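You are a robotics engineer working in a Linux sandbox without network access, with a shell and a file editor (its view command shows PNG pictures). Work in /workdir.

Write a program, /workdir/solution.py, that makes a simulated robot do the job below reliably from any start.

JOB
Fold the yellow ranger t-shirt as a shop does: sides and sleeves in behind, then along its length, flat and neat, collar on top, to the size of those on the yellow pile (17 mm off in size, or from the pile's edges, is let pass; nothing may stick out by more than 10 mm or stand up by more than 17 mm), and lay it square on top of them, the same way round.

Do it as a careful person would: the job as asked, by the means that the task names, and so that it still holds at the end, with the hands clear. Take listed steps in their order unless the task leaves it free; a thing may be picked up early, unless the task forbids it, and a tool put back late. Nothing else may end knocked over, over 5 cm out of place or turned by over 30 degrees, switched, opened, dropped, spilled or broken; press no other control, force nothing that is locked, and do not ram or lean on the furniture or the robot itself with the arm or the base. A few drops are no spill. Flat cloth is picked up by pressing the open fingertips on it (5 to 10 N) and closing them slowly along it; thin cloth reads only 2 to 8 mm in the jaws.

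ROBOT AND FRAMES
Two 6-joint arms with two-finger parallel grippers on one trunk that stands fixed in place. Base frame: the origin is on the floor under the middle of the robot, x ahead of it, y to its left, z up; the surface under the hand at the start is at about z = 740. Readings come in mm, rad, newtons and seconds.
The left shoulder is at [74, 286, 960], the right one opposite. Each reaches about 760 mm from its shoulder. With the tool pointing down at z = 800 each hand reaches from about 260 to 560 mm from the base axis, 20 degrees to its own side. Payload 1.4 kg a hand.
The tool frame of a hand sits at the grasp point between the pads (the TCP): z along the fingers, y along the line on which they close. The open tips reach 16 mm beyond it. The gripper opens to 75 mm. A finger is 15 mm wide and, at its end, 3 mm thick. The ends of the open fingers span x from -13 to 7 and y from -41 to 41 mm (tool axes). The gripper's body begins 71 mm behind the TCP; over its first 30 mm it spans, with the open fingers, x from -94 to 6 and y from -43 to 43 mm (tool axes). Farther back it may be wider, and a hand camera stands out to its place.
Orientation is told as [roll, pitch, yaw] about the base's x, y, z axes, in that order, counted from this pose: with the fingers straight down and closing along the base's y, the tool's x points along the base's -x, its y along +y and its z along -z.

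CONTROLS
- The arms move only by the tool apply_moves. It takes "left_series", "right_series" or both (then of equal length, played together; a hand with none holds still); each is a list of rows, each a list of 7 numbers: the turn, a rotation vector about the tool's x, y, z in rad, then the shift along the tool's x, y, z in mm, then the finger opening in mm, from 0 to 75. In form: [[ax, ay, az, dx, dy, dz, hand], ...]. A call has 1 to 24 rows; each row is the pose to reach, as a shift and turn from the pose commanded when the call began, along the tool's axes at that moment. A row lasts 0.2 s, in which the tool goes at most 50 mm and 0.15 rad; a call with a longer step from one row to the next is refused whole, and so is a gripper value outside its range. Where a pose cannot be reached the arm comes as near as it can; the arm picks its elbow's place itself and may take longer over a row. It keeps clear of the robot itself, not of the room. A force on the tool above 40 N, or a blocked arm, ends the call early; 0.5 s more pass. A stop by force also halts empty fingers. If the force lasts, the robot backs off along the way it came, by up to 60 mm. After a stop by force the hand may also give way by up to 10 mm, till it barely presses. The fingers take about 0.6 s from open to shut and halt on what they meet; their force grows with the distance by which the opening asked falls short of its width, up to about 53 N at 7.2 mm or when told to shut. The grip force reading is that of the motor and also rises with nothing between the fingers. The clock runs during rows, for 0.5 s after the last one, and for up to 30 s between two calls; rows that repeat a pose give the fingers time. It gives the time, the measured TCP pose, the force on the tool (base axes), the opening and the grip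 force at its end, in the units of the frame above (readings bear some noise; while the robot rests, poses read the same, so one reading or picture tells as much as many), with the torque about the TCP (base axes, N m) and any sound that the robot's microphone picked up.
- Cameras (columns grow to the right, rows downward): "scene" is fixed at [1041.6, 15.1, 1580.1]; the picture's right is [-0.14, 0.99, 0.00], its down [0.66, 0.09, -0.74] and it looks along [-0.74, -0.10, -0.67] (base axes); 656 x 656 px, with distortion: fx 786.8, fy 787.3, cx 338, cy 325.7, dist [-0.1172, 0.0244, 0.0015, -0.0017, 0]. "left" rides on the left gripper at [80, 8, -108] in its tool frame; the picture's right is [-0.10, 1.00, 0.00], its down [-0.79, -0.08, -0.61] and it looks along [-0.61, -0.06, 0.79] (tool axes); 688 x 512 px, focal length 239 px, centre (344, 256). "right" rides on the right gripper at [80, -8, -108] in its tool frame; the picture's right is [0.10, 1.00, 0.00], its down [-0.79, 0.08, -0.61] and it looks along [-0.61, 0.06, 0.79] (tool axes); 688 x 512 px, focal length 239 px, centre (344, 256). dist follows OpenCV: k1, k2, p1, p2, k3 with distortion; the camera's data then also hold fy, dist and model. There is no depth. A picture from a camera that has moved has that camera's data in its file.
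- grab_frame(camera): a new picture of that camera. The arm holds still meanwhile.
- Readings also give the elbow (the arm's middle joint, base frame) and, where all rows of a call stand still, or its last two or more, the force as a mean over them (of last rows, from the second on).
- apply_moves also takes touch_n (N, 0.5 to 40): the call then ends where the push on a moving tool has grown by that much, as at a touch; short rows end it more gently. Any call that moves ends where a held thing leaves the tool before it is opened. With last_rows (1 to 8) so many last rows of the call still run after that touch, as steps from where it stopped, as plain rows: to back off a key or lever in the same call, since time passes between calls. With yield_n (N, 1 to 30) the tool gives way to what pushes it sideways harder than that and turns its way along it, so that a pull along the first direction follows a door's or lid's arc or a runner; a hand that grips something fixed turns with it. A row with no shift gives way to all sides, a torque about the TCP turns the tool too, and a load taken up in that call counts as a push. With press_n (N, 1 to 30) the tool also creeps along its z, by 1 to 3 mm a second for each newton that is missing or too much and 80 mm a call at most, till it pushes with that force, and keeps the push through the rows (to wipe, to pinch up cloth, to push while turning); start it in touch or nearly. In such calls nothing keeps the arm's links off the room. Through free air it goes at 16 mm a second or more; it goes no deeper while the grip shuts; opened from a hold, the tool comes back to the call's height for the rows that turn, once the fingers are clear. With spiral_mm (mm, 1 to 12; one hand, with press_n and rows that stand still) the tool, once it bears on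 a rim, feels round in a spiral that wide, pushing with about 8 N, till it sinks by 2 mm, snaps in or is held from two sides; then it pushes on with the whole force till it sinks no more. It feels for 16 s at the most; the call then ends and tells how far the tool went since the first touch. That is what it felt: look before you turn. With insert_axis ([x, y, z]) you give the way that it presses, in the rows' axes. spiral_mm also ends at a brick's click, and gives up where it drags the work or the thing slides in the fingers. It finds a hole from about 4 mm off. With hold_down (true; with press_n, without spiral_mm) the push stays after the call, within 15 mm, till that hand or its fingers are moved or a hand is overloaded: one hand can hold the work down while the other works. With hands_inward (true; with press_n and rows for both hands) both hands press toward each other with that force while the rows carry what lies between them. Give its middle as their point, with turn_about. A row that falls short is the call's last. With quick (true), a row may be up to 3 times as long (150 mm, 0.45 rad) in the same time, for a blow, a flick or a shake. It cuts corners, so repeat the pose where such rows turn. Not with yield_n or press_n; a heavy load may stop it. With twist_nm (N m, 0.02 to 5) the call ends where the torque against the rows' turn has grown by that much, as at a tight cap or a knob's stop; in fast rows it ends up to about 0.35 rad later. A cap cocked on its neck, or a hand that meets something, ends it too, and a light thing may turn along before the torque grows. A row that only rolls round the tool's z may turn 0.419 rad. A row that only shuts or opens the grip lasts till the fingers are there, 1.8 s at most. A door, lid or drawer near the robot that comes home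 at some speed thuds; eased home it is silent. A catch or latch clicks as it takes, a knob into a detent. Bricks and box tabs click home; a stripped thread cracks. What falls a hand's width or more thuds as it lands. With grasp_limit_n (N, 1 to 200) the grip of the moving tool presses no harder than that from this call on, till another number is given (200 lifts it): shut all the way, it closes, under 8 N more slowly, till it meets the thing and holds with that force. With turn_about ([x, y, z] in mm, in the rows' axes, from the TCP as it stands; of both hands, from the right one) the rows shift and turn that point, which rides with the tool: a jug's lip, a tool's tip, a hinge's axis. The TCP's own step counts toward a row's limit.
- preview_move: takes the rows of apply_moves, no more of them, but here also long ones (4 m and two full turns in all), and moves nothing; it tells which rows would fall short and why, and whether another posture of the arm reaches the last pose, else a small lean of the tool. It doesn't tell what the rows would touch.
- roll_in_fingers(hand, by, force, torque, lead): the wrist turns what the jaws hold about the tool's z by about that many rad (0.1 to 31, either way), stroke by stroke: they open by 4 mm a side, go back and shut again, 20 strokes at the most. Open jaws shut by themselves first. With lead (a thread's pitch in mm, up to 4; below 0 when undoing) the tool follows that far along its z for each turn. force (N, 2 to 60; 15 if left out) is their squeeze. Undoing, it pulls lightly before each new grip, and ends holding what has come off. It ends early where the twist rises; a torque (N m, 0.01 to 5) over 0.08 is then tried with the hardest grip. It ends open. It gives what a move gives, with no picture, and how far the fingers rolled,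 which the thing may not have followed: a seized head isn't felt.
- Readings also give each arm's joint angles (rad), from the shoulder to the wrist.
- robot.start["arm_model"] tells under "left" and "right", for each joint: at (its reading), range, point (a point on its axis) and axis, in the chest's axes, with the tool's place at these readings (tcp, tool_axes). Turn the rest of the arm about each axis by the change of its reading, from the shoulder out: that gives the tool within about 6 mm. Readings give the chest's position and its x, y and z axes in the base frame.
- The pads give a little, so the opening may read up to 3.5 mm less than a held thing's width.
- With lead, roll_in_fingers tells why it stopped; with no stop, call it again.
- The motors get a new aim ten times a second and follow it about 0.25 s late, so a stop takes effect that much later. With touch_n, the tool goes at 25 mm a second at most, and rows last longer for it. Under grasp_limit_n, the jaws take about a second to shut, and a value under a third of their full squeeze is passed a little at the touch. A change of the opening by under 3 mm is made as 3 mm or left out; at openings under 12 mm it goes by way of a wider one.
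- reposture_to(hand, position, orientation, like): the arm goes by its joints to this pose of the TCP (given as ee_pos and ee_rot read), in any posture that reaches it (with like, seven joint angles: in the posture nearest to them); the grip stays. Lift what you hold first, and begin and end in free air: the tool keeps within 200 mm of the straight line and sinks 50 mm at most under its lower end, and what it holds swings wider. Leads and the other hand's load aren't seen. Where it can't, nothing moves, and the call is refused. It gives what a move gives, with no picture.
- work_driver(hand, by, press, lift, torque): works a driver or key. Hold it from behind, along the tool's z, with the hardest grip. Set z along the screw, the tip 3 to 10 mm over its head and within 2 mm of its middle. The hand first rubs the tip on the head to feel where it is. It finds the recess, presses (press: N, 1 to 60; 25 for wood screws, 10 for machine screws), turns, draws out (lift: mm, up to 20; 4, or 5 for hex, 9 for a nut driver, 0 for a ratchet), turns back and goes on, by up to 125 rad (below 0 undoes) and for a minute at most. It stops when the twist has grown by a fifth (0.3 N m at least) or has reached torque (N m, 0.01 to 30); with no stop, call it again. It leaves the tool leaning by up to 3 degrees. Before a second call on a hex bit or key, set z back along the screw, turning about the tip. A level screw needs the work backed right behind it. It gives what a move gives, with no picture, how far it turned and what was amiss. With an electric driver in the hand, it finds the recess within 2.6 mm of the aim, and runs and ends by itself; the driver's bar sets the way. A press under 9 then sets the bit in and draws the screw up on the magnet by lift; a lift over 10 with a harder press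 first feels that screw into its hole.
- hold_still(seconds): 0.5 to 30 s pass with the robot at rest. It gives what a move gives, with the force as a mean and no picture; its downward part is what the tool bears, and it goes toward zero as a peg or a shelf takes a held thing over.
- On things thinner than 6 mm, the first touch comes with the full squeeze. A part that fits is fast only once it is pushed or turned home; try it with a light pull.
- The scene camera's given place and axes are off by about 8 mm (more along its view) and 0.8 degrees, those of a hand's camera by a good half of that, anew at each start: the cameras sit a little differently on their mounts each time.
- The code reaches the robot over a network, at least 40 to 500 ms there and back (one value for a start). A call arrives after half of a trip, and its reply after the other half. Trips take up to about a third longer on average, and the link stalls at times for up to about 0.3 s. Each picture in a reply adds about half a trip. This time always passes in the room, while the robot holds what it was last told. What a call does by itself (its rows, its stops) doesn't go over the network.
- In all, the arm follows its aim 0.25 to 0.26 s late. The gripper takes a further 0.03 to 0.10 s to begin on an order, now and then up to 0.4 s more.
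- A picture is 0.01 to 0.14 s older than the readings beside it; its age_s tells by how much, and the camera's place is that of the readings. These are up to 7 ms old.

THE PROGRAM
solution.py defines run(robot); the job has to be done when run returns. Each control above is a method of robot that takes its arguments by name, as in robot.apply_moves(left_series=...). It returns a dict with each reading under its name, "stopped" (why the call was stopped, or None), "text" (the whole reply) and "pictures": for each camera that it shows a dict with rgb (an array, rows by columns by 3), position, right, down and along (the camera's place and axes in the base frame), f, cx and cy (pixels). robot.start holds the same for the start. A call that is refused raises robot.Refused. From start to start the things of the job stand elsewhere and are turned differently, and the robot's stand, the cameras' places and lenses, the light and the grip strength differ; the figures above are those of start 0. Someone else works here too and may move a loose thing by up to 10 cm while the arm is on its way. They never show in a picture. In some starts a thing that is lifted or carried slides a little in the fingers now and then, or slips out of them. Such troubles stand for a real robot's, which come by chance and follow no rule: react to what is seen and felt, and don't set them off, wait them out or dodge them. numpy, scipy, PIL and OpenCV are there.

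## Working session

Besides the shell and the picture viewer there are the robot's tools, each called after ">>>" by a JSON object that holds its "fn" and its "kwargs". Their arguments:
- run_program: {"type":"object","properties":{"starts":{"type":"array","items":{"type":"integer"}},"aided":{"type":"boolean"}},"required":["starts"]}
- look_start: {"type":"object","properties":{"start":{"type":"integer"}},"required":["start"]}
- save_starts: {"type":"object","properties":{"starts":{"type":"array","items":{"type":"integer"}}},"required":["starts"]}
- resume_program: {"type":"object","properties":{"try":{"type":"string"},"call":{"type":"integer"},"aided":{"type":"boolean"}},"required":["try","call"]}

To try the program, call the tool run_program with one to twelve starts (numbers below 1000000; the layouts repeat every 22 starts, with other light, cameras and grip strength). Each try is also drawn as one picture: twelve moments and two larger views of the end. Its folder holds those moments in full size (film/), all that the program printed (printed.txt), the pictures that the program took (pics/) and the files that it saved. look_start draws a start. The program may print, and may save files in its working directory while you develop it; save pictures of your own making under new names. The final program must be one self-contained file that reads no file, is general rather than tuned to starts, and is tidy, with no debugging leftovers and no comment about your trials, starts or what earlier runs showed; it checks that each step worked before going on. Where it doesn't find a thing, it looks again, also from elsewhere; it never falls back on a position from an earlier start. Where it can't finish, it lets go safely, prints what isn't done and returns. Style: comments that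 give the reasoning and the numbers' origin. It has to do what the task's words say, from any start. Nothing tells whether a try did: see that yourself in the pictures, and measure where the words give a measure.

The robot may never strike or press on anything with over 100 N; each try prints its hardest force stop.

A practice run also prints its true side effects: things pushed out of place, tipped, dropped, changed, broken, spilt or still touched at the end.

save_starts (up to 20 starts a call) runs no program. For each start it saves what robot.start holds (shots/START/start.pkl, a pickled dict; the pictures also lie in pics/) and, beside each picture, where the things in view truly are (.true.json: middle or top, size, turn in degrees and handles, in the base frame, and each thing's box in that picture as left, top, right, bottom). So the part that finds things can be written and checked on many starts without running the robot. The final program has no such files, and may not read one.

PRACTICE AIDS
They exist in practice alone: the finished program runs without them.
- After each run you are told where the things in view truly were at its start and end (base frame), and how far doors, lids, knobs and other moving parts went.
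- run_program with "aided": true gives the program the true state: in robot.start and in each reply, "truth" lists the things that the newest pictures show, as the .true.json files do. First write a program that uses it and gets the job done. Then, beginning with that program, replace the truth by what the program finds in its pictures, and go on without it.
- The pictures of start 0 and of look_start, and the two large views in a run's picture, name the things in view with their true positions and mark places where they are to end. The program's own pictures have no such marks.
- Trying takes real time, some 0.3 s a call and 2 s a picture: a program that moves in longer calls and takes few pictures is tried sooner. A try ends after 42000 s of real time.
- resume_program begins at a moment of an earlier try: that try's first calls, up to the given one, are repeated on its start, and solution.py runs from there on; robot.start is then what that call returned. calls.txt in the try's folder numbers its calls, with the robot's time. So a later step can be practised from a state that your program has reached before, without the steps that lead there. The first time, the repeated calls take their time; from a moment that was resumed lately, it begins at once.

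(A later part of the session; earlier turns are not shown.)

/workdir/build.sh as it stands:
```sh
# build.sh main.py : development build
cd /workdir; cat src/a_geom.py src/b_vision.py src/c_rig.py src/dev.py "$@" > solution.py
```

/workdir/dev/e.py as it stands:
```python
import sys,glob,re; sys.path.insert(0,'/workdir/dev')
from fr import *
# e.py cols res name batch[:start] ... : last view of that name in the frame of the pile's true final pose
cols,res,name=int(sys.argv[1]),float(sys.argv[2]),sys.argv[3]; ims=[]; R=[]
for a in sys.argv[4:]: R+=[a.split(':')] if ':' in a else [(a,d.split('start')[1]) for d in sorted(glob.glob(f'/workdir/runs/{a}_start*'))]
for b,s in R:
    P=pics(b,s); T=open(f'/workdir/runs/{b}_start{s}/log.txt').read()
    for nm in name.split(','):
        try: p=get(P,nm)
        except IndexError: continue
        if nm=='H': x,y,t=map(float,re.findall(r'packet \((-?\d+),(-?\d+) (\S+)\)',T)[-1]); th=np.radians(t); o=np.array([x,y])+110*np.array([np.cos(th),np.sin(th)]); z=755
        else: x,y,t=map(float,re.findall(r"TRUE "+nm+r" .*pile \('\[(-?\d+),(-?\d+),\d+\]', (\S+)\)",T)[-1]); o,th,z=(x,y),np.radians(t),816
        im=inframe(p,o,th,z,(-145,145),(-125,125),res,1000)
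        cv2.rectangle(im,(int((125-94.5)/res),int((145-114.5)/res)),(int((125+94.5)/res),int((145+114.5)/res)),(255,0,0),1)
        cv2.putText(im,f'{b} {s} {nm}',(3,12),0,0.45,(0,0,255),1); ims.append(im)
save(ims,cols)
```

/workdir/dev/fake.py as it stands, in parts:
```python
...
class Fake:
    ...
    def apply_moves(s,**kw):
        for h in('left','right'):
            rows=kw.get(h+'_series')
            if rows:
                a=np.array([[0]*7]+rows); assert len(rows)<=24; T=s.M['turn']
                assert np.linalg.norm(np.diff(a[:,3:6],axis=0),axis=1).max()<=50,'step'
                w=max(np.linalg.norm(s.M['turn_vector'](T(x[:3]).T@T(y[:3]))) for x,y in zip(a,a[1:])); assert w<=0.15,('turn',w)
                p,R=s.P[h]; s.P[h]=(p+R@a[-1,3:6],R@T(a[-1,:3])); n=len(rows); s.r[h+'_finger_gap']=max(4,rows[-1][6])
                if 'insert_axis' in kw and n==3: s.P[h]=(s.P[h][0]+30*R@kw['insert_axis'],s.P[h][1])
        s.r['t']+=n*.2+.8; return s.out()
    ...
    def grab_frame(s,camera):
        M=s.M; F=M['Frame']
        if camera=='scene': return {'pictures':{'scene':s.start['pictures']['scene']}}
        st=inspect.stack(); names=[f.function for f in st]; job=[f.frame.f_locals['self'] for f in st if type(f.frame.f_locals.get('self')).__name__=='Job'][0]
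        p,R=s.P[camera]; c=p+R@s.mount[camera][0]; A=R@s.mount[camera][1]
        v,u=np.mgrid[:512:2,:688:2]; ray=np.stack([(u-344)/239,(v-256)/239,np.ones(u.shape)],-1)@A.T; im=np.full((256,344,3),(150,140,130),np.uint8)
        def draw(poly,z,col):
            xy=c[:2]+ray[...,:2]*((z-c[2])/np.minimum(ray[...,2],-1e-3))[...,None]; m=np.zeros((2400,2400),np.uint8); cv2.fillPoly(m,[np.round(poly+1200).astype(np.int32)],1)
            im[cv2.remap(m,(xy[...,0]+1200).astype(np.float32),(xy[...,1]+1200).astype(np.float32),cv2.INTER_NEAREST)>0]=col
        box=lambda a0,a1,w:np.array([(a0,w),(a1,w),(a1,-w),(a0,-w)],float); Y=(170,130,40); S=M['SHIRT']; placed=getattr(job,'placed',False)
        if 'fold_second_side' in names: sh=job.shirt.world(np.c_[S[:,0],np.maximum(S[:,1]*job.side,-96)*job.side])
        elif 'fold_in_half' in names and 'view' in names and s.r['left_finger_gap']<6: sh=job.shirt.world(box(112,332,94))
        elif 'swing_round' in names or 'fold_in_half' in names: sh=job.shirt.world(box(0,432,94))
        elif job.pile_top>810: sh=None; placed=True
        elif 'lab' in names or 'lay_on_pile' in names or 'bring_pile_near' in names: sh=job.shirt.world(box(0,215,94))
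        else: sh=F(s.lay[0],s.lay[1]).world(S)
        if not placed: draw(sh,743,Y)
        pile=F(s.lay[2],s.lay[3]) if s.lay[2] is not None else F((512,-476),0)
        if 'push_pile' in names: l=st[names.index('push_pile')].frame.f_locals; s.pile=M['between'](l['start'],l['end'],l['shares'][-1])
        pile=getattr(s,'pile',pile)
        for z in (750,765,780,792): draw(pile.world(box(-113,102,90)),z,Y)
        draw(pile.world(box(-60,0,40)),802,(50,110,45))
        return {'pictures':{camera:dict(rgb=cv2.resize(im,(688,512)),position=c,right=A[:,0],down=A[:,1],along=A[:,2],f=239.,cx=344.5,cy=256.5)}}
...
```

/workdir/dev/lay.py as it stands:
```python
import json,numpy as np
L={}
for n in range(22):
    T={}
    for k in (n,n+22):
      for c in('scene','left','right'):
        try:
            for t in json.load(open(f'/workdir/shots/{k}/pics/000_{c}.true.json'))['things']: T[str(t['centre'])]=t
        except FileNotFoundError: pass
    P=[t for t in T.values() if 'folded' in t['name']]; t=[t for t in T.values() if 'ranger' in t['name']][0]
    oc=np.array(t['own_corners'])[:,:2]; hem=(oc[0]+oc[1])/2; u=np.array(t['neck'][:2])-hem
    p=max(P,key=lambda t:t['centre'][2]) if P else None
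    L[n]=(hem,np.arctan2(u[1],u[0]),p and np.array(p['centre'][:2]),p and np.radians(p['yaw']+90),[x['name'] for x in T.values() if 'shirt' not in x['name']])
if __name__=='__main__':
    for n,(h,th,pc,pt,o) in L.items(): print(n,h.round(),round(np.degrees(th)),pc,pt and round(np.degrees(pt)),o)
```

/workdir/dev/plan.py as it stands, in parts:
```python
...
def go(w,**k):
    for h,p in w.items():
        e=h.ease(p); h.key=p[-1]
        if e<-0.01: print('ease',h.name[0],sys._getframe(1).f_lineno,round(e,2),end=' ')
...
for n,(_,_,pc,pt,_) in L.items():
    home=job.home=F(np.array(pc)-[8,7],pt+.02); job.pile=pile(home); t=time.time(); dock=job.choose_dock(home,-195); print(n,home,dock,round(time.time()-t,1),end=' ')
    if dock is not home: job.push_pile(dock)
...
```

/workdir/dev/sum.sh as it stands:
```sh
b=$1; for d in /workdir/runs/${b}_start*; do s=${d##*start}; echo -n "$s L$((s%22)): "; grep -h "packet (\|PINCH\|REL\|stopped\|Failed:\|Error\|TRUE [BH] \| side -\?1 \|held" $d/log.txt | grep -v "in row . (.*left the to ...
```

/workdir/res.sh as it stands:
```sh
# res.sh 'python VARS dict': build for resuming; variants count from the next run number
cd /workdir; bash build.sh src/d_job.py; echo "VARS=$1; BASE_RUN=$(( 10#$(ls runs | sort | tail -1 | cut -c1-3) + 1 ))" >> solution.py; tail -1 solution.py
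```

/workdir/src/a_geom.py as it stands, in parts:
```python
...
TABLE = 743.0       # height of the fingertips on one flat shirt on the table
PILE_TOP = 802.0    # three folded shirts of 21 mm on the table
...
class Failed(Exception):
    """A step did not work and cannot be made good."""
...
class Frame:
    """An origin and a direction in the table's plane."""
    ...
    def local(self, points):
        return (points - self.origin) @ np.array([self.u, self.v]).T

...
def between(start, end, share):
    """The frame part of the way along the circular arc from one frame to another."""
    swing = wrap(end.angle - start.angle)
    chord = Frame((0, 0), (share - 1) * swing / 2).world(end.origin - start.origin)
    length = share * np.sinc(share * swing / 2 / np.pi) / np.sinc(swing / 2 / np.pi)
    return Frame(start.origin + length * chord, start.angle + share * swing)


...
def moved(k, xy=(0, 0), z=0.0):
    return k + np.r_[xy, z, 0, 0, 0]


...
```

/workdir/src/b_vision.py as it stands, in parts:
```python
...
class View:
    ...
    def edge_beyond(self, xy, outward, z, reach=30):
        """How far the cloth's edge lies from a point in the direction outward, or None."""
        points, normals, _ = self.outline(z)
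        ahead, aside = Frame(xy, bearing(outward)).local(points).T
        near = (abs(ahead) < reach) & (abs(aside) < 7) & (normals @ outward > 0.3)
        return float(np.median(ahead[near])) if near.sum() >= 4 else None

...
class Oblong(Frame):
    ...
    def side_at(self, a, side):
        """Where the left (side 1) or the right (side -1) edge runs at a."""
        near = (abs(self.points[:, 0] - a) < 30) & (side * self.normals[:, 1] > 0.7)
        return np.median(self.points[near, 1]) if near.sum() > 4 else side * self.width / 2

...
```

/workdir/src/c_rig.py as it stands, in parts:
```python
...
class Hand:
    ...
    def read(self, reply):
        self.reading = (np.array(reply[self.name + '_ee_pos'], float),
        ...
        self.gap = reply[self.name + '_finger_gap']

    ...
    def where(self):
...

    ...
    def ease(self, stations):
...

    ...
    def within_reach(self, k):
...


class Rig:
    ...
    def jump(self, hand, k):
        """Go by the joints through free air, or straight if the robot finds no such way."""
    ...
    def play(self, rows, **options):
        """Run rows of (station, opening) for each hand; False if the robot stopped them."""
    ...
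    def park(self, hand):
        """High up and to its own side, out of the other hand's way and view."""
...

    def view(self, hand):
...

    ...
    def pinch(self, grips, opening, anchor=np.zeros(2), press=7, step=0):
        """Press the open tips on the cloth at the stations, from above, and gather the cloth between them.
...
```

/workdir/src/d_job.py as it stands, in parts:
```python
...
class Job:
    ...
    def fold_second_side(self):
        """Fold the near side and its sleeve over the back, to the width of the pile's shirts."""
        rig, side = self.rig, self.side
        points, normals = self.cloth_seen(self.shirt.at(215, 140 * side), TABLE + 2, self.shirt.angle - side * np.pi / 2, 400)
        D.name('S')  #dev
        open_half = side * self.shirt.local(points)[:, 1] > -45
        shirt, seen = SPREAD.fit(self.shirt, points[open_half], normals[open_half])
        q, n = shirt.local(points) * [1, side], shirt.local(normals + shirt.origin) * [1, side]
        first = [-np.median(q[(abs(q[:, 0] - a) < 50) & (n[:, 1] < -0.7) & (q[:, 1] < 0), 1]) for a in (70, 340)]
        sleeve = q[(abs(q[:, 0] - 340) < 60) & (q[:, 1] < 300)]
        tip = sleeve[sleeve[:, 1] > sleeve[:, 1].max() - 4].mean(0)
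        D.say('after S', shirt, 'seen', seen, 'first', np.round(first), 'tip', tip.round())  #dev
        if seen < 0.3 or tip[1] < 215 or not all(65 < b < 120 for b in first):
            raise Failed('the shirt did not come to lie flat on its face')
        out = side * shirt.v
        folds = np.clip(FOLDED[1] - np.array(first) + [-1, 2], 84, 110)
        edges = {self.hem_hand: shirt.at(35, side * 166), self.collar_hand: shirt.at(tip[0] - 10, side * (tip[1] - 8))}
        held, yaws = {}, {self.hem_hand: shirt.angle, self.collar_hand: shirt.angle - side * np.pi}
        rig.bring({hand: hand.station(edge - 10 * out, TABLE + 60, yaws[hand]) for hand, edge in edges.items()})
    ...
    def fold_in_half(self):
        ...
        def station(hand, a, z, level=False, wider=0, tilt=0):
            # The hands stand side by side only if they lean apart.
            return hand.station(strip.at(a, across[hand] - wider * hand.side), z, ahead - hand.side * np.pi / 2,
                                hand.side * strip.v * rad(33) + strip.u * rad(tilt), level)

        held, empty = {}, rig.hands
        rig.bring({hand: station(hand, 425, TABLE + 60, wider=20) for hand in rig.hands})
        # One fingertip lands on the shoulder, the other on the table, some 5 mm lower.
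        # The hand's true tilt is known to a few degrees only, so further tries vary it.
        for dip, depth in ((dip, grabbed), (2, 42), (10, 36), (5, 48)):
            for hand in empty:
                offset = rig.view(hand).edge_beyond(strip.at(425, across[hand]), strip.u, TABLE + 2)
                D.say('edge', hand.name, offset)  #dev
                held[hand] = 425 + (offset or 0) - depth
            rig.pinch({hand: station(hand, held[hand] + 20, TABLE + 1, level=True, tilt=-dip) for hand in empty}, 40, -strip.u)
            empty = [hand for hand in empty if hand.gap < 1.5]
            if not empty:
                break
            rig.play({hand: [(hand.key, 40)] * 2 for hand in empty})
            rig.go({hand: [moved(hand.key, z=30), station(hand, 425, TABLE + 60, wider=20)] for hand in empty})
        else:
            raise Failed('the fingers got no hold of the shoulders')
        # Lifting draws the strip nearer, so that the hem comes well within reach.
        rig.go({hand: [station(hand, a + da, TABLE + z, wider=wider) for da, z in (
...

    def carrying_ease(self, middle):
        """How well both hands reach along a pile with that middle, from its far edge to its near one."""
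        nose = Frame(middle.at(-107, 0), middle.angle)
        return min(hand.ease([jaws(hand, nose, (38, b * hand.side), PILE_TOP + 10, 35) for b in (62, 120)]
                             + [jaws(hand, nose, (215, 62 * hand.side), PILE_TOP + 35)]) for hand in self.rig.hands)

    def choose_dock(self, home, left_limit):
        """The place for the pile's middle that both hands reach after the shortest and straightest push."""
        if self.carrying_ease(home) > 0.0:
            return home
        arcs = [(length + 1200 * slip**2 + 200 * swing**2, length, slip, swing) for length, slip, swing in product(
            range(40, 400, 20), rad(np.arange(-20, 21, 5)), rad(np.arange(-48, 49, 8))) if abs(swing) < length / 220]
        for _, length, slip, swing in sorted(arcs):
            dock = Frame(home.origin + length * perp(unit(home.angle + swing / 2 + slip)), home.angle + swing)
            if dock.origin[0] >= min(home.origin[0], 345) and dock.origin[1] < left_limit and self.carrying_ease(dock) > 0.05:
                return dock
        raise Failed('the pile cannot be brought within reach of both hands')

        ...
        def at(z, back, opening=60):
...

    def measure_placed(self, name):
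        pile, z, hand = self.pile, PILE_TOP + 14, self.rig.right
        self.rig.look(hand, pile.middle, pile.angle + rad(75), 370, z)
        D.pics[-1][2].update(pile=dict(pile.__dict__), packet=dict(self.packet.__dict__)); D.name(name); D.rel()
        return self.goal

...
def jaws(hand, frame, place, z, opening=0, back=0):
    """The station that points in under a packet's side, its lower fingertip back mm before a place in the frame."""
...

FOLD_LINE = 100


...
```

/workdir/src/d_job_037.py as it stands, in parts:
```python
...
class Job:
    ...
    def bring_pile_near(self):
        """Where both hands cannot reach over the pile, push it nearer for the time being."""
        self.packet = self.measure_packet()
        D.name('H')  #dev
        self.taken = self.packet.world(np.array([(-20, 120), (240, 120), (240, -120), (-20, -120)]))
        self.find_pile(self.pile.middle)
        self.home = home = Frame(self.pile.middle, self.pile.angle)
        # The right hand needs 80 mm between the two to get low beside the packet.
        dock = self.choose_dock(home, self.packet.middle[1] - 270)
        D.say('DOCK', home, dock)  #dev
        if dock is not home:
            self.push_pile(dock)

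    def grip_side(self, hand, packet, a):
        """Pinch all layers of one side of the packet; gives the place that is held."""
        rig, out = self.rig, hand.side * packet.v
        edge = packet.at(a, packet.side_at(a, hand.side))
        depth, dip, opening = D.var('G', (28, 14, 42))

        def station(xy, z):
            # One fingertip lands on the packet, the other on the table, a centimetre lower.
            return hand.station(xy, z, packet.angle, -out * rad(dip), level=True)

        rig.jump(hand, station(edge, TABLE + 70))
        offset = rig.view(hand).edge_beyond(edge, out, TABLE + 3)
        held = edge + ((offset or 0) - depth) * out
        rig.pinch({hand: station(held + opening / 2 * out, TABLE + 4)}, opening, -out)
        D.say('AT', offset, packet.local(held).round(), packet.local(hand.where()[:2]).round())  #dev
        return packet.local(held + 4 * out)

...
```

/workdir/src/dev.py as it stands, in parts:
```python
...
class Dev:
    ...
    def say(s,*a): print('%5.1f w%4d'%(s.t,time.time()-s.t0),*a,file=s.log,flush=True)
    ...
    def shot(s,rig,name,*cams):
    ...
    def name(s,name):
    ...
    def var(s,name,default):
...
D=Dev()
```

View /workdir/dev/m.png

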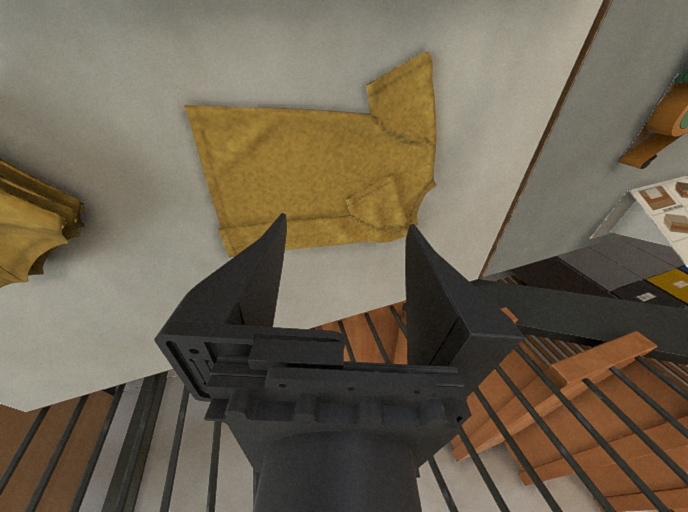

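```bash
cd /workdir && cp src/d_job_037.py src/d_job.py && python3 - <<'E'
import re
p='src/d_job.py'; s=open(p).read()
def rep(a,b,n=1):
    global s
    assert s.count(a)>=1,a
    s=s.replace(a,b) if n==0 else s.replace(a,b,n)
rep("""        first = [-np.median(q[(abs(q[:, 0] - a) < 50) & (n[:, 1] < -0.7) & (q[:, 1] < 0), 1]) for a in (70, 340)]
        sleeve = q[(abs(q[:, 0] - 340) < 60) & (q[:, 1] < 300)]
        tip""","""        crease = q[(abs(q[:, 0] - 205) < 185) & (n[:, 1] < -0.7) & (q[:, 1] < 0)]
        sleeve = q[(abs(q[:, 0] - 340) < 60) & (q[:, 1] < 300)]
        if min(len(crease), len(sleeve)) < 15:
            raise Failed('the turned shirt is not to be seen')
        # A finger may hide part of the crease, so the points nearest to each end are taken.
        first = [-np.median(crease[np.argsort(abs(crease[:, 0] - a))[:45], 1]) for a in (70, 340)]
        tip""")
# H pinch: rolling
rep("""        for dip, depth in ((dip, grabbed), (2, 42), (10, 36), (5, 48)):
""","""        step = D.var('HS', 5)
        for step, depth in ((step, grabbed), (8, 36), (3, 42), (6, 46)):
            opening = depth + 10
""")
rep("""            rig.pinch({hand: station(hand, held[hand] + 20, TABLE + 1, level=True, tilt=-dip) for hand in empty}, 40, -strip.u)
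""","""            dip = np.degrees(np.arctan2(step, opening))
            rig.pinch({hand: station(hand, held[hand] + opening / 2, TABLE + 2, level=True, tilt=-dip) for hand in empty},
                      opening, -strip.u, step=step)
""")
a=s.index("    def carrying_ease"); b=s.index("    def choose_dock")
s=s[:a]+'''    def carrying_ease(self, middle):
        """How well both hands reach the packet's sides on a pile with that middle."""
        nose = Frame(middle.at(-107, 0), middle.angle)
        return min(hand.ease([jaws(hand, nose, (HELD_AT, b * hand.side), PILE_TOP + 10, 35) for b in (58, 120)]
                             + [jaws(hand, nose, (80, 55 * hand.side), PILE_TOP + 90)]) for hand in self.rig.hands)

'''+s[b:]
rep("self.packet.middle[1] - 270)","self.packet.middle[1] - 285)")
a=s.index("    def grip_side"); b=s.index("    def measure_placed")
s=s[:a]+'''    def let_go_sides(self, held, frame, z):
        """The upper finger opens while the lower one stays, then that one is drawn out from under the edge."""
        off = {hand: hand.key - jaws(hand, frame, place, z) for hand, place in held.items()}
        self.rig.play({hand: [(off[hand] + jaws(hand, frame, place, z, width - 8), width) for width in (22, 38, 38)]
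                       for hand, place in held.items()})
        self.rig.go({hand: [hand.within_reach(off[hand] + jaws(hand, frame, place + [0, back * hand.side], z + rise, 30))
                            for back, rise in ((20, 0), (50, 3), (60, 10), (65, 60))] for hand, place in held.items()}, speed=120)

    def grip_side(self, hand):
        """Pinch both halves of one side of the packet; gives the place that is held."""
        rig, packet = self.rig, self.packet
        out = hand.side * packet.v
        edge = packet.at(HELD_AT, packet.side_at(HELD_AT, hand.side))
        # One fingertip lands on the packet, the other on the table, about a centimetre lower.
        for depth, step in ((42, 9), (44, 13), (48, 8), (42, 11)):
            opening = depth + 13
            lean = hand.station(edge - (depth + 15) * out, TABLE + 20, packet.angle,
                                -out * np.arctan2(step, opening), level=True)[3:]
            rig.jump(hand, np.r_[edge, TABLE + 70, lean])
            edge = edge + (rig.view(hand).edge_beyond(edge, out, TABLE + 3) or 0) * out
            rig.pinch({hand: np.r_[edge - (depth - opening / 2) * out, TABLE + 4, lean]}, opening, -out, step=step)
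            place = packet.local(edge - (depth - 4) * out)
            rig.go({hand: [hand.within_reach(jaws(hand, packet, place, TABLE + z, lean=share))
                           for z, share in ((25, 0.5), (60, 0.9))]}, speed=100)
            # This gives the arm a fresh aim, free of what the push has added to it.
            rig.jump(hand, hand.key)
            left_lying = rig.view(hand).edge_beyond(edge, out, TABLE + 2, reach=45)
            D.name('chk' + hand.name[0]); D.say('SIDE', hand.name[0], hand.gap, 'seen', left_lying and round(left_lying), 'hemz', max(D.truth['own_corners'][:2], key=lambda c: np.array(c[:2]) @ out)[2] if D.truth else '')  #dev
            rig.go({hand: [hand.within_reach(jaws(hand, packet, place, TABLE + 10))]}, speed=100)
            # The upper half alone reads under 5 mm in the jaws.
            if hand.gap > 4.9:
                return place
            self.let_go_sides({hand: place}, packet, TABLE + 10)
        raise Failed('the fingers got no hold of the folded shirt')

    def lay_on_pile(self):
        """Hang the packet from its sides near the collar, and lay it down on the pile from the fold on."""
        rig, pile, packet = self.rig, self.pile, self.packet
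        touch, rest, taut, ahead, aside = D.var('T', (10, 10, 3, 8, 5))
        rig.park(rig.left)
        held = {hand: self.grip_side(hand) + [0, taut * hand.side] for hand in (rig.right, rig.left)}
        self.goal = goal = Frame(pile.at((pile.length - packet.length) / 2 + ahead, aside - sum(held.values())[1] / 2), pile.angle)

        def both(steps):
            return {hand: [hand.within_reach(jaws(hand, between(packet, goal, share), place - [behind, 0], z))
                           for share, behind, z in steps] for hand, place in held.items()}

        a = HELD_AT
        top = PILE_TOP + a + 30
        rig.go(both([(0, 0, TABLE + 30), (0, 30, TABLE + 110), (0, 80, top), (0.33, 90, top), (0.67, 100, top), (1, a - 45, top)]),
               speed=130, dwell=3)
        D.shot(rig, 'hang', 'scene'); D.say('held', rig.left.gap, rig.right.gap)  #dev
        rig.go(both([(1, (a - touch) * s, PILE_TOP + rest + 8 + (a - 15) * s) for s in (0.88, 0.7, 0.5, 0.25, 0.1)]), speed=100)
        miss = {hand: np.clip((hand.key - hand.where())[:3], -8, 8) for hand in rig.hands}
        rig.go({hand: [moved(k, 0.7 * miss[hand][:2], 0.5 * miss[hand][2])] for hand, (k,) in both([(1, 0, PILE_TOP + rest)]).items()}, speed=60)
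        D.shot(rig, 'down', 'scene'); D.say('AT', *[(goal.local(h.where()[:2]) - held[h]).round() for h in rig.hands], *[round(h.where()[2] - PILE_TOP) for h in rig.hands])  #dev
        self.let_go_sides(held, goal, PILE_TOP + rest)
        self.pile_top += 21

'''+s[b:]
rep("FOLD_LINE = 100","FOLD_LINE = 100\nHELD_AT = 150")
open(p,'w').write(s)
E
bash build.sh src/d_job.py; sed -i 's/job.packet=pile(F((455,45),0));.*$/job.packet=pile(F((455,45),0)); job.grip_side=lambda h:np.array([150.,56*h.side]); job.lay_on_pile(); job.put_pile_back(); print()/; s/choose_dock(home,-195)/choose_dock(home,-240)/' dev/plan.py; python3 dev/plan.py 2>&1 | cut -c1-220; python3 dev/fake.py 0 3 14 2>&1 | cut -c1-300
```

```text
0 (346,-595 -28.9) (382,-337 3.1) 2.0 [14 0 1.0] ('held', 75.1, 75.1)  [-2 0 1.0] 
1 (355,-494 30.1) (347,-354 6.1) 0.0 [-50 0 1.0] ('held', 75.1, 75.1)  [-3 0 0.5] [-2 40 1.0] 
2 (339,-495 -23.9) (372,-338 0.1) 0.6 [9 0 1.0] ('held', 75.1, 75.1)  [9 0 1.0] 
3 (434,-314 19.1) (424,-275 11.1) 0.0 [-30 0 1.0] ('held', 75.1, 75.1)  [-30 0 1.0] 
4 (290,-419 -0.9) (316,-282 -0.9) 0.3 [-25 0 1.0] ('held', 75.1, 75.1)  [9 0 1.0] 
5 (323,-515 16.1) (328,-355 0.1) 0.1 [-36 0 1.0] ('held', 75.1, 75.1)  [-3 0 0.75] [-3 40 1.0] 
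6 (372,-449 -21.9) (382,-329 2.1) 0.4 [23 0 1.0] ('held', 75.1, 75.1)  [6 0 1.0] 
7 (404,-491 -10.9) (398,-331 5.1) 0.5 [11 0 1.0] ('held', 75.1, 75.1)  [-5 0 1.0] 
8 (344,-477 6.1) (351,-337 -1.9) 0.1 [-23 0 1.0] ('held', 75.1, 75.1)  [-6 0 1.0] 
9 (492,-503 -20.9) (487,-243 3.1) 2.0 [19 0 1.0] ('held', 75.1, 75.1)  [-14 0 1.0] 
10 (384,-480 -13.9) (389,-340 10.1) 0.5 [11 0 1.0] ('held', 75.1, 75.1)  [11 0 1.0] 
11 (368,-352 -9.9) (375,-313 -9.9) 0.0 [-8 0 1.0] ('held', 75.1, 75.1)  [-8 0 1.0] 
12 (433,-374 -3.9) (433,-294 4.1) 0.1 [3 0 1.0] ('held', 75.1, 75.1)  [3 0 1.0] 
13 (442,-392 0.1) (429,-313 8.1) 0.1 [11 0 1.0] ('held', 75.1, 75.1)  [-5 0 1.0] 
14 (392,-293 7.1) (392,-293 7.1) 0.0 ('held', 75.1, 75.1)  
15 (381,-625 20.1) (346,-347 4.1) 0.7 [-23 0 1.0] ('held', 75.1, 75.1)  [-6 0 0.5] ease r 1142 -0.02 [-6 40 1.0] 
16 (393,-426 -4.9) (394,-326 3.1) 0.1 [1 0 1.0] ('held', 75.1, 75.1)  [1 0 1.0] 
17 (412,-487 14.1) (384,-330 6.1) 0.4 [-14 0 1.0] ('held', 75.1, 75.1)  [-14 0 0.875] [-14 40 1.0] 
18 (335,-409 12.1) (337,-349 4.1) 0.0 [-40 0 1.0] ('held', 75.1, 75.1)  [-6 0 1.0] 
19 (492,-498 -30.9) (475,-259 9.1) 3.0 [35 0 1.0] ('held', 75.1, 75.1)  [-14 0 1.0] 
20 (486,-559 -11.9) (480,-259 4.1) 2.0 [6 0 1.0] ('held', 75.1, 75.1)  [-10 0 1.0] 
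21 (354,-342 -7.9) (354,-342 -7.9) 0.0 ('held', 75.1, 75.1)  
EXC the fingers got no hold of the folded shirt
-- 0 t 206 ['Fai fingers got no hold of the folded shirt']
EXC the fingers got no hold of the folded shirt
-- 3 t 204 ['40. l -0.06 4 [ 161.  215. 1108.] [-80.  32. -26.]', 'Fai fingers got no hold of the folded shirt']
EXC the fingers got no hold of the folded shirt
-- 14 t 194 ['Fai fingers got no hold of the folded shirt']
```

```bash
cd /workdir && sed -i "s/max(4,rows\[-1\]\[6\])/max(6,rows[-1][6])/; s/s.r\['left_finger_gap'\]<6/s.r['left_finger_gap']<7/" dev/fake.py && python3 dev/fake.py 0 3 15 2>&1 | cut -c1-300; python3 -c "
L=[0,1,3,4,6,9,11,14,15,17,19,21]; print([22*(243+i)+l for i,l in enumerate(L)])"
```

```text
-- 0 t 212 []
-- 3 t 208 ['40. l -0.06 4 [ 161.  215. 1108.] [-80.  32. -26.]']
-- 15 t 222 []
[5346, 5369, 5393, 5416, 5440, 5465, 5489, 5514, 5537, 5561, 5585, 5609]
```

>>> {"fn": "run_program", "kwargs": {"starts": [5346,5369,5393,5416,5440,5465,5489,5514,5537,5561,5585,5609], "aided": true}}

```text
start 5346: the program ran to its end; ended at 161 s after 111 calls; force stops 0; side effects: ranger tee is still touched; picture: runs/043_start5346/film.png
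truly, at the start (base frame, mm): yellow ranger t-shirt middle [431.0, -85.0, 742.0], its own corners (two of the hem, then the upper outer ends) [[186.0, 62.0, 742.0], [214.0, -270.0, 742.0], [566.0, -327.0, 743.0], [524.0, 176.0, 743.0]], the middle of its top edge [633.0, -68.0, 742.0], 100% lying open; folded yellow t-shirt middle [354.0, -588.0, 792.0], turned -120.0 degrees; folded yellow t-shirt middle [359.0, -590.0, 771.0], turned -119.0 degrees; folded yellow t-shirt middle [356.0, -583.0, 750.0], turned -122.0 degrees
truly, at the end (base frame, mm): yellow ranger t-shirt middle [434.0, 39.0, 748.0], its own corners (two of the hem, then the upper outer ends) [[650.0, 82.0, 747.0], [651.0, 20.0, 757.0], [329.0, 71.0, 760.0], [313.0, -30.0, 746.0]], the middle of its top edge [245.0, 25.0, 749.0], 51% lying open
EXC the fingers got no hold of the shoulders

start 5369: the program ran to its end; ended at 265 s after 177 calls; force stops 0; side effects: none; picture: runs/043_start5369/film.png
truly, at the start (base frame, mm): yellow ranger t-shirt middle [494.0, -44.0, 742.0], its own corners (two of the hem, then the upper outer ends) [[234.0, 72.0, 742.0], [301.0, -254.0, 742.0], [657.0, -268.0, 743.0], [555.0, 226.0, 743.0]], the middle of its top edge [693.0, -3.0, 742.0], 100% lying open; folded yellow t-shirt middle [363.0, -487.0, 792.0], turned -61.0 degrees; folded yellow t-shirt middle [372.0, -488.0, 771.0], turned -60.0 degrees; folded yellow t-shirt middle [365.0, -487.0, 750.0], turned -62.0 degrees
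truly, at the end (base frame, mm): yellow ranger t-shirt middle [341.0, -439.0, 814.0], its own corners (two of the hem, then the upper outer ends) [[412.0, -368.0, 807.0], [426.0, -456.0, 813.0], [363.0, -407.0, 813.0], [398.0, -452.0, 815.0]], the middle of its top edge [445.0, -398.0, 804.0], 29% lying open; folded yellow t-shirt middle [351.0, -435.0, 792.0], turned -73.0 degrees; folded yellow t-shirt middle [362.0, -431.0, 771.0], turned -73.0 degrees; folded yellow t-shirt middle [356.0, -431.0, 750.0], turned -75.0 degrees
EXC the pile was not found

start 5393: the program ran to its end; ended at 214 s after 154 calls; force stops 0; side effects: none; picture: runs/043_start5393/film.png
truly, at the start (base frame, mm): yellow ranger t-shirt middle [441.0, 60.0, 742.0], its own corners (two of the hem, then the upper outer ends) [[234.0, 256.0, 742.0], [189.0, -74.0, 742.0], [520.0, -205.0, 741.0], [587.0, 294.0, 743.0]], the middle of its top edge [642.0, 33.0, 742.0], 100% lying open; folded yellow t-shirt middle [442.0, -307.0, 793.0], turned -72.0 degrees; folded yellow t-shirt middle [453.0, -305.0, 772.0], turned -71.0 degrees; folded yellow t-shirt middle [446.0, -300.0, 751.0], turned -74.0 degrees
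truly, at the end (base frame, mm): yellow ranger t-shirt middle [431.0, -310.0, 814.0], its own corners (two of the hem, then the upper outer ends) [[497.0, -259.0, 812.0], [529.0, -309.0, 810.0], [450.0, -265.0, 825.0], [459.0, -294.0, 811.0]], the middle of its top edge [537.0, -266.0, 804.0], 28% lying open; folded yellow t-shirt middle [442.0, -309.0, 792.0], turned -73.0 degrees; folded yellow t-shirt middle [453.0, -306.0, 771.0], turned -72.0 degrees; folded yellow t-shirt middle [447.0, -305.0, 750.0], turned -75.0 degrees

start 5416: the program ran to its end; ended at 210 s after 154 calls; force stops 1, the hardest at 40 N; side effects: none; picture: runs/043_start5416/film.png
truly, at the start (base frame, mm): yellow ranger t-shirt middle [421.0, -91.0, 742.0], its own corners (two of the hem, then the upper outer ends) [[186.0, 70.0, 742.0], [193.0, -263.0, 742.0], [541.0, -341.0, 743.0], [530.0, 164.0, 743.0]], the middle of its top edge [624.0, -87.0, 742.0], 100% lying open; folded yellow t-shirt middle [298.0, -412.0, 792.0], turned -92.0 degrees; folded yellow t-shirt middle [308.0, -415.0, 771.0], turned -91.0 degrees; folded yellow t-shirt middle [302.0, -411.0, 750.0], turned -94.0 degrees
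truly, at the end (base frame, mm): yellow ranger t-shirt middle [288.0, -415.0, 814.0], its own corners (two of the hem, then the upper outer ends) [[390.0, -371.0, 806.0], [369.0, -452.0, 814.0], [300.0, -490.0, 814.0], [299.0, -458.0, 827.0]], the middle of its top edge [403.0, -414.0, 804.0], 28% lying open; folded yellow t-shirt middle [299.0, -417.0, 792.0], turned -94.0 degrees; folded yellow t-shirt middle [309.0, -420.0, 771.0], turned -93.0 degrees; folded yellow t-shirt middle [303.0, -419.0, 750.0], turned -95.0 degrees

start 5440: the program ran to its end; ended at 260 s after 167 calls; force stops 0; side effects: none; picture: runs/043_start5440/film.png
truly, at the start (base frame, mm): yellow ranger t-shirt middle [406.0, 2.0, 742.0], its own corners (two of the hem, then the upper outer ends) [[170.0, 161.0, 742.0], [180.0, -172.0, 742.0], [529.0, -247.0, 743.0], [513.0, 258.0, 743.0]], the middle of its top edge [609.0, 8.0, 742.0], 100% lying open; folded yellow t-shirt middle [380.0, -442.0, 792.0], turned -113.0 degrees; folded yellow t-shirt middle [387.0, -446.0, 771.0], turned -112.0 degrees; folded yellow t-shirt middle [383.0, -437.0, 750.0], turned -114.0 degrees
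truly, at the end (base frame, mm): yellow ranger t-shirt middle [373.0, -437.0, 813.0], its own corners (two of the hem, then the upper outer ends) [[455.0, -443.0, 814.0], [437.0, -511.0, 809.0], [417.0, -419.0, 821.0], [427.0, -441.0, 820.0]], the middle of its top edge [479.0, -478.0, 804.0], 30% lying open; folded yellow t-shirt middle [377.0, -448.0, 792.0], turned -117.0 degrees; folded yellow t-shirt middle [387.0, -446.0, 771.0], turned -113.0 degrees; folded yellow t-shirt middle [382.0, -440.0, 750.0], turned -115.0 degrees

start 5465: the program ran to its end; ended at 154 s after 112 calls; force stops 1, the hardest at 43 N; side effects: ranger tee is still touched; picture: runs/043_start5465/film.png
truly, at the start (base frame, mm): yellow ranger t-shirt middle [489.0, -21.0, 742.0], its own corners (two of the hem, then the upper outer ends) [[314.0, 205.0, 742.0], [220.0, -115.0, 742.0], [527.0, -295.0, 743.0], [671.0, 188.0, 743.0]], the middle of its top edge [683.0, -79.0, 742.0], 100% lying open; folded yellow t-shirt middle [500.0, -496.0, 792.0], turned -112.0 degrees
truly, at the end (base frame, mm): yellow ranger t-shirt middle [436.0, 43.0, 747.0], its own corners (two of the hem, then the upper outer ends) [[655.0, 67.0, 754.0], [659.0, 9.0, 750.0], [320.0, 108.0, 746.0], [342.0, 4.0, 762.0]], the middle of its top edge [247.0, 29.0, 743.0], 51% lying open
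EXC the fingers got no hold of the shoulders

start 5489: the program ran to its end; ended at 236 s after 153 calls; force stops 0; side effects: none; picture: runs/043_start5489/film.png
truly, at the start (base frame, mm): yellow ranger t-shirt middle [512.0, 94.0, 742.0], its own corners (two of the hem, then the upper outer ends) [[244.0, 191.0, 742.0], [334.0, -129.0, 742.0], [691.0, -118.0, 743.0], [554.0, 367.0, 743.0]], the middle of its top edge [707.0, 148.0, 742.0], 100% lying open; folded yellow t-shirt middle [376.0, -346.0, 792.0], turned -101.0 degrees; folded yellow t-shirt middle [385.0, -357.0, 771.0], turned -100.0 degrees; folded yellow t-shirt middle [380.0, -349.0, 750.0], turned -102.0 degrees
truly, at the end (base frame, mm): yellow ranger t-shirt middle [365.0, -352.0, 814.0], its own corners (two of the hem, then the upper outer ends) [[462.0, -321.0, 806.0], [438.0, -401.0, 813.0], [390.0, -345.0, 807.0], [399.0, -394.0, 824.0]], the middle of its top edge [475.0, -354.0, 804.0], 29% lying open; folded yellow t-shirt middle [374.0, -351.0, 792.0], turned -101.0 degrees; folded yellow t-shirt middle [384.0, -361.0, 771.0], turned -100.0 degrees; folded yellow t-shirt middle [378.0, -356.0, 750.0], turned -102.0 degrees

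start 5514: the program ran to its end; ended at 214 s after 139 calls; force stops 0; side effects: none; picture: runs/043_start5514/film.png
truly, at the start (base frame, mm): yellow ranger t-shirt middle [537.0, 94.0, 742.0], its own corners (two of the hem, then the upper outer ends) [[278.0, 213.0, 742.0], [342.0, -114.0, 742.0], [698.0, -132.0, 743.0], [601.0, 364.0, 743.0]], the middle of its top edge [736.0, 133.0, 742.0], 100% lying open; folded yellow t-shirt middle [400.0, -286.0, 792.0], turned -84.0 degrees; folded yellow t-shirt middle [412.0, -282.0, 771.0], turned -83.0 degrees; folded yellow t-shirt middle [406.0, -279.0, 750.0], turned -86.0 degrees
truly, at the end (base frame, mm): yellow ranger t-shirt middle [386.0, -286.0, 815.0], its own corners (two of the hem, then the upper outer ends) [[475.0, -219.0, 813.0], [475.0, -317.0, 812.0], [418.0, -254.0, 814.0], [383.0, -274.0, 810.0]], the middle of its top edge [491.0, -257.0, 804.0], 29% lying open; folded yellow t-shirt middle [400.0, -283.0, 792.0], turned -83.0 degrees; folded yellow t-shirt middle [412.0, -280.0, 771.0], turned -83.0 degrees; folded yellow t-shirt middle [406.0, -277.0, 750.0], turned -85.0 degrees

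start 5537: the program ran to its end; ended at 120 s after 70 calls; force stops 0; side effects: none; picture: runs/043_start5537/film.png
truly, at the start (base frame, mm): yellow ranger t-shirt middle [418.0, -136.0, 742.0], its own corners (two of the hem, then the upper outer ends) [[179.0, 20.0, 742.0], [194.0, -313.0, 742.0], [544.0, -383.0, 743.0], [521.0, 121.0, 743.0]], the middle of its top edge [621.0, -127.0, 742.0], 100% lying open; folded yellow t-shirt middle [389.0, -618.0, 792.0], turned -71.0 degrees; folded yellow t-shirt middle [400.0, -617.0, 771.0], turned -70.0 degrees; folded yellow t-shirt middle [393.0, -612.0, 750.0], turned -72.0 degrees
truly, at the end (base frame, mm): yellow ranger t-shirt middle [468.0, 25.0, 746.0], its own corners (two of the hem, then the upper outer ends) [[485.0, -212.0, 742.0], [319.0, -143.0, 758.0], [287.0, 180.0, 741.0], [457.0, 138.0, 746.0]], the middle of its top edge [540.0, 201.0, 742.0], 70% lying open
EXC the fingers got no hold of the cloth

start 5561: the program ran to its end; ended at 277 s after 155 calls; force stops 0; side effects: none; picture: runs/043_start5561/film.png
truly, at the start (base frame, mm): yellow ranger t-shirt middle [453.0, 7.0, 742.0], its own corners (two of the hem, then the upper outer ends) [[234.0, 190.0, 742.0], [210.0, -142.0, 742.0], [549.0, -253.0, 743.0], [586.0, 251.0, 743.0]], the middle of its top edge [655.0, -7.0, 742.0], 100% lying open; folded yellow t-shirt middle [420.0, -480.0, 792.0], turned -77.0 degrees; folded yellow t-shirt middle [431.0, -476.0, 771.0], turned -76.0 degrees; folded yellow t-shirt middle [424.0, -470.0, 750.0], turned -78.0 degrees
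truly, at the end (base frame, mm): yellow ranger t-shirt middle [406.0, -483.0, 813.0], its own corners (two of the hem, then the upper outer ends) [[487.0, -423.0, 808.0], [496.0, -503.0, 811.0], [426.0, -447.0, 807.0], [452.0, -522.0, 818.0]], the middle of its top edge [510.0, -443.0, 804.0], 29% lying open; folded yellow t-shirt middle [419.0, -478.0, 792.0], turned -79.0 degrees; folded yellow t-shirt middle [430.0, -472.0, 771.0], turned -79.0 degrees; folded yellow t-shirt middle [424.0, -472.0, 750.0], turned -80.0 degrees

start 5585: the program ran to its end; ended at 244 s after 163 calls; force stops 1, the hardest at 64 N; side effects: none; picture: runs/043_start5585/film.png
truly, at the start (base frame, mm): yellow ranger t-shirt middle [541.0, -52.0, 742.0], its own corners (two of the hem, then the upper outer ends) [[324.0, 134.0, 742.0], [296.0, -198.0, 742.0], [634.0, -313.0, 743.0], [676.0, 190.0, 743.0]], the middle of its top edge [743.0, -69.0, 742.0], 100% lying open; folded yellow t-shirt middle [500.0, -491.0, 792.0], turned -122.0 degrees; folded yellow t-shirt middle [505.0, -494.0, 771.0], turned -121.0 degrees; folded yellow t-shirt middle [503.0, -487.0, 750.0], turned -123.0 degrees
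truly, at the end (base frame, mm): yellow ranger t-shirt middle [488.0, -478.0, 815.0], its own corners (two of the hem, then the upper outer ends) [[574.0, -487.0, 811.0], [552.0, -541.0, 809.0], [540.0, -467.0, 827.0], [533.0, -425.0, 818.0]], the middle of its top edge [589.0, -538.0, 804.0], 29% lying open; folded yellow t-shirt middle [494.0, -480.0, 792.0], turned -121.0 degrees; folded yellow t-shirt middle [501.0, -481.0, 771.0], turned -120.0 degrees; folded yellow t-shirt middle [498.0, -469.0, 750.0], turned -114.0 degrees
EXC the pile was not found

start 5609: the program ran to its end; ended at 188 s after 140 calls; force stops 0; side effects: none; picture: runs/043_start5609/film.png
truly, at the start (base frame, mm): yellow ranger t-shirt middle [414.0, 74.0, 742.0], its own corners (two of the hem, then the upper outer ends) [[174.0, 228.0, 742.0], [192.0, -104.0, 742.0], [542.0, -172.0, 743.0], [515.0, 332.0, 743.0]], the middle of its top edge [617.0, 85.0, 742.0], 100% lying open; folded yellow t-shirt middle [362.0, -335.0, 792.0], turned -99.0 degrees; folded yellow t-shirt middle [371.0, -344.0, 771.0], turned -98.0 degrees; folded yellow t-shirt middle [366.0, -340.0, 750.0], turned -100.0 degrees
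truly, at the end (base frame, mm): yellow ranger t-shirt middle [363.0, -326.0, 814.0], its own corners (two of the hem, then the upper outer ends) [[458.0, -296.0, 814.0], [456.0, -369.0, 810.0], [396.0, -295.0, 826.0], [366.0, -242.0, 811.0]], the middle of its top edge [477.0, -332.0, 809.0], 28% lying open; folded yellow t-shirt middle [365.0, -329.0, 792.0], turned -95.0 degrees; folded yellow t-shirt middle [372.0, -344.0, 771.0], turned -97.0 degrees; folded yellow t-shirt middle [366.0, -339.0, 750.0], turned -100.0 degrees
```

```bash
cd /workdir && bash dev/sum.sh 043; grep -h "SIDE" runs/043*/log.txt | sed -E 's/.*SIDE //' | tr '\n' ';'; python3 dev/e.py 6 1.0 H,pat 043
```

```text
5346 L0: s1;r3.6;l4.7;held 3.4 4.4;r2.9;l2.7;B773;l0.0;r0.0;l3.0;r0.0;r0.0;r0.0;<run_path>.Failed: the fingers got no hold of the shoulders;
5369 L1: s1;r3.4;l3.7;held 3.4 3.7;r2.7;l2.4;B776;l4.4;r0.0;r0.0;r3.7;pk 1.7 215 x 208;H777;r7.8;l8.5;held 8.5 7.8; REL nose [4 -7] neck [211 7] turn 5.9 size 199 186 top 843.0;<run_path>.Failed: the pile was not found;
5393 L3: s-1;l2.8;r4.0;held 2.8 4.0;l2.4;r2.8;B764;l3.1;r3.5;pk -9.3 211 x 198;H785;r6.2;l7.2;held 7.1 6.1; REL nose [9 -13] neck [214 16] turn 8.2 size 198 182 top 846.0; REL nose [7 -9] neck [214 13] turn 7.2 size 199 188 top 836.0;
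5416 L4: s1;r3.7;l4.4;held 3.5 4.1;r2.3;l2.3;B772;stopped the force on t;l3.2;r2.1;pk 2.0 215 x 195;H777;r6.9;l7.4;held 7.1 6.9; REL nose [5 -1] neck [213 11] turn 2.2 size 202 180 top 837.0; REL nose [5 -2] neck [215 10] turn 2.6 size 203 180 top 834.0;
5440 L6: s-1;l3.6;r4.2;held 3.3 4.2;l2.7;r3.0;B768;l1.8;r2.7;pk -11.8 206 x 213;H777;r7.2;l4.8;l7.5;held 7.2 6.9; REL nose [8 3] neck [216 18] turn 4.7 size 196 201 top 839.0; REL nose [7 -0] neck [216 20] turn 6.1 size 195 200 top 836.0;
5465 L9: s-1;l2.9;r3.5;held 2.9 3.5;l2.9;r2.9;B768;stopped the force on t;l0.0;r4.2;l0.0;l0.0;l0.0;<run_path>.Failed: the fingers got no hold of the shoulders;
5489 L11: s1;r3.4;l5.0;held 3.3 3.3;r2.7;l2.2;B773;l4.0;r3.1;pk 2.7 212 x 199;H787;r8.5;l7.8;held 7.6 8.4; REL nose [9 -9] neck [209 18] turn 5.4 size 196 190 top 842.0; REL nose [7 -10] neck [211 16] turn 5.5 size 197 190 top 842.0;
5514 L14: s1;r3.7;l4.1;held 3.7 3.7;r2.7;l2.7;B768;l2.4;r3.4;pk 6.5 201 x 203;H784;r7.1;l7.1;held 6.8 6.8; REL nose [11 -20] neck [204 14] turn 9.4 size 190 192 top 842.0; REL nose [10 -19] neck [204 15] turn 9.1 size 192 192 top 834.0;
5537 L15: s1;r4.0;l3.4;held 4.0 3.4;r0.0;r0.0;r0.6;r1.3; self.pinch_up({hand: hand.station(held[hand] + 20 * out, TABLE, yaws[hand], level=True)}, 40, -out, least=1.5);<run_path>.Failed: the fingers got no hold of the cloth;
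5561 L17: s1;r3.6;l3.6;held 3.4 3.4;r2.2;l2.8;B764;l2.2;r3.1;pk 5.7 211 x 197;H776;r7.0;l5.9;held 5.9 6.7; REL nose [0 -12] neck [207 17] turn 6.0 size 204 187 top 838.0; REL nose [-2 -11] neck [207 17] turn 5.4 size 206 186 top 833.0;
5585 L19: s-1;l3.4;r4.0;held 3.4 4.0;l2.6;r3.0;B765;stopped the force on t;l3.7;r4.2;pk -6.0 212 x 196;H780;r6.1;l5.1;held 5.0 6.1; REL nose [8 -9] neck [221 -1] turn 2.4 size 200 186 top 841.0;<run_path>.Failed: the pile was not found;
5609 L21: s-1;l4.0;r4.3;held 3.6 4.3;l2.9;r3.2;B766;l3.6;r2.9;pk -8.1 206 x 205;H780;r6.8;l7.6;held 7.2 6.8; REL nose [21 -4] neck [223 7] turn 3.3 size 191 189 top 839.0; REL nose [16 -3] neck [223 7] turn 2.9 size 196 189 top 836.0;
r 7.8 seen -30 hemz 788.0;l 8.5 seen -36 hemz 799.0;r 6.2 seen -30 hemz 775.0;l 7.1 seen -37 hemz 783.0;r 6.9 seen None hemz 788.0;l 7.1 seen None hemz 795.0;r 6.9 seen -28 hemz 783.0;l 4.5 seen -22 hemz 753.0;l 7.2 seen -31 hemz 773.0;r 8.4 seen -26 hemz 783.0;l 7.6 seen -39 hemz 783.0;r 7.1 seen -29 hemz 779.0;l 6.8 seen -37 hemz 799.0;r 6.7 seen None hemz 779.0;l 5.9 seen -44 hemz 786.0;r 6.1 seen None hemz 778.0;l 5.0 seen -36 hemz 788.0;r 6.8 seen -34 hemz 789.0;l 7.2 seen -30 hemz 785.0;
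```

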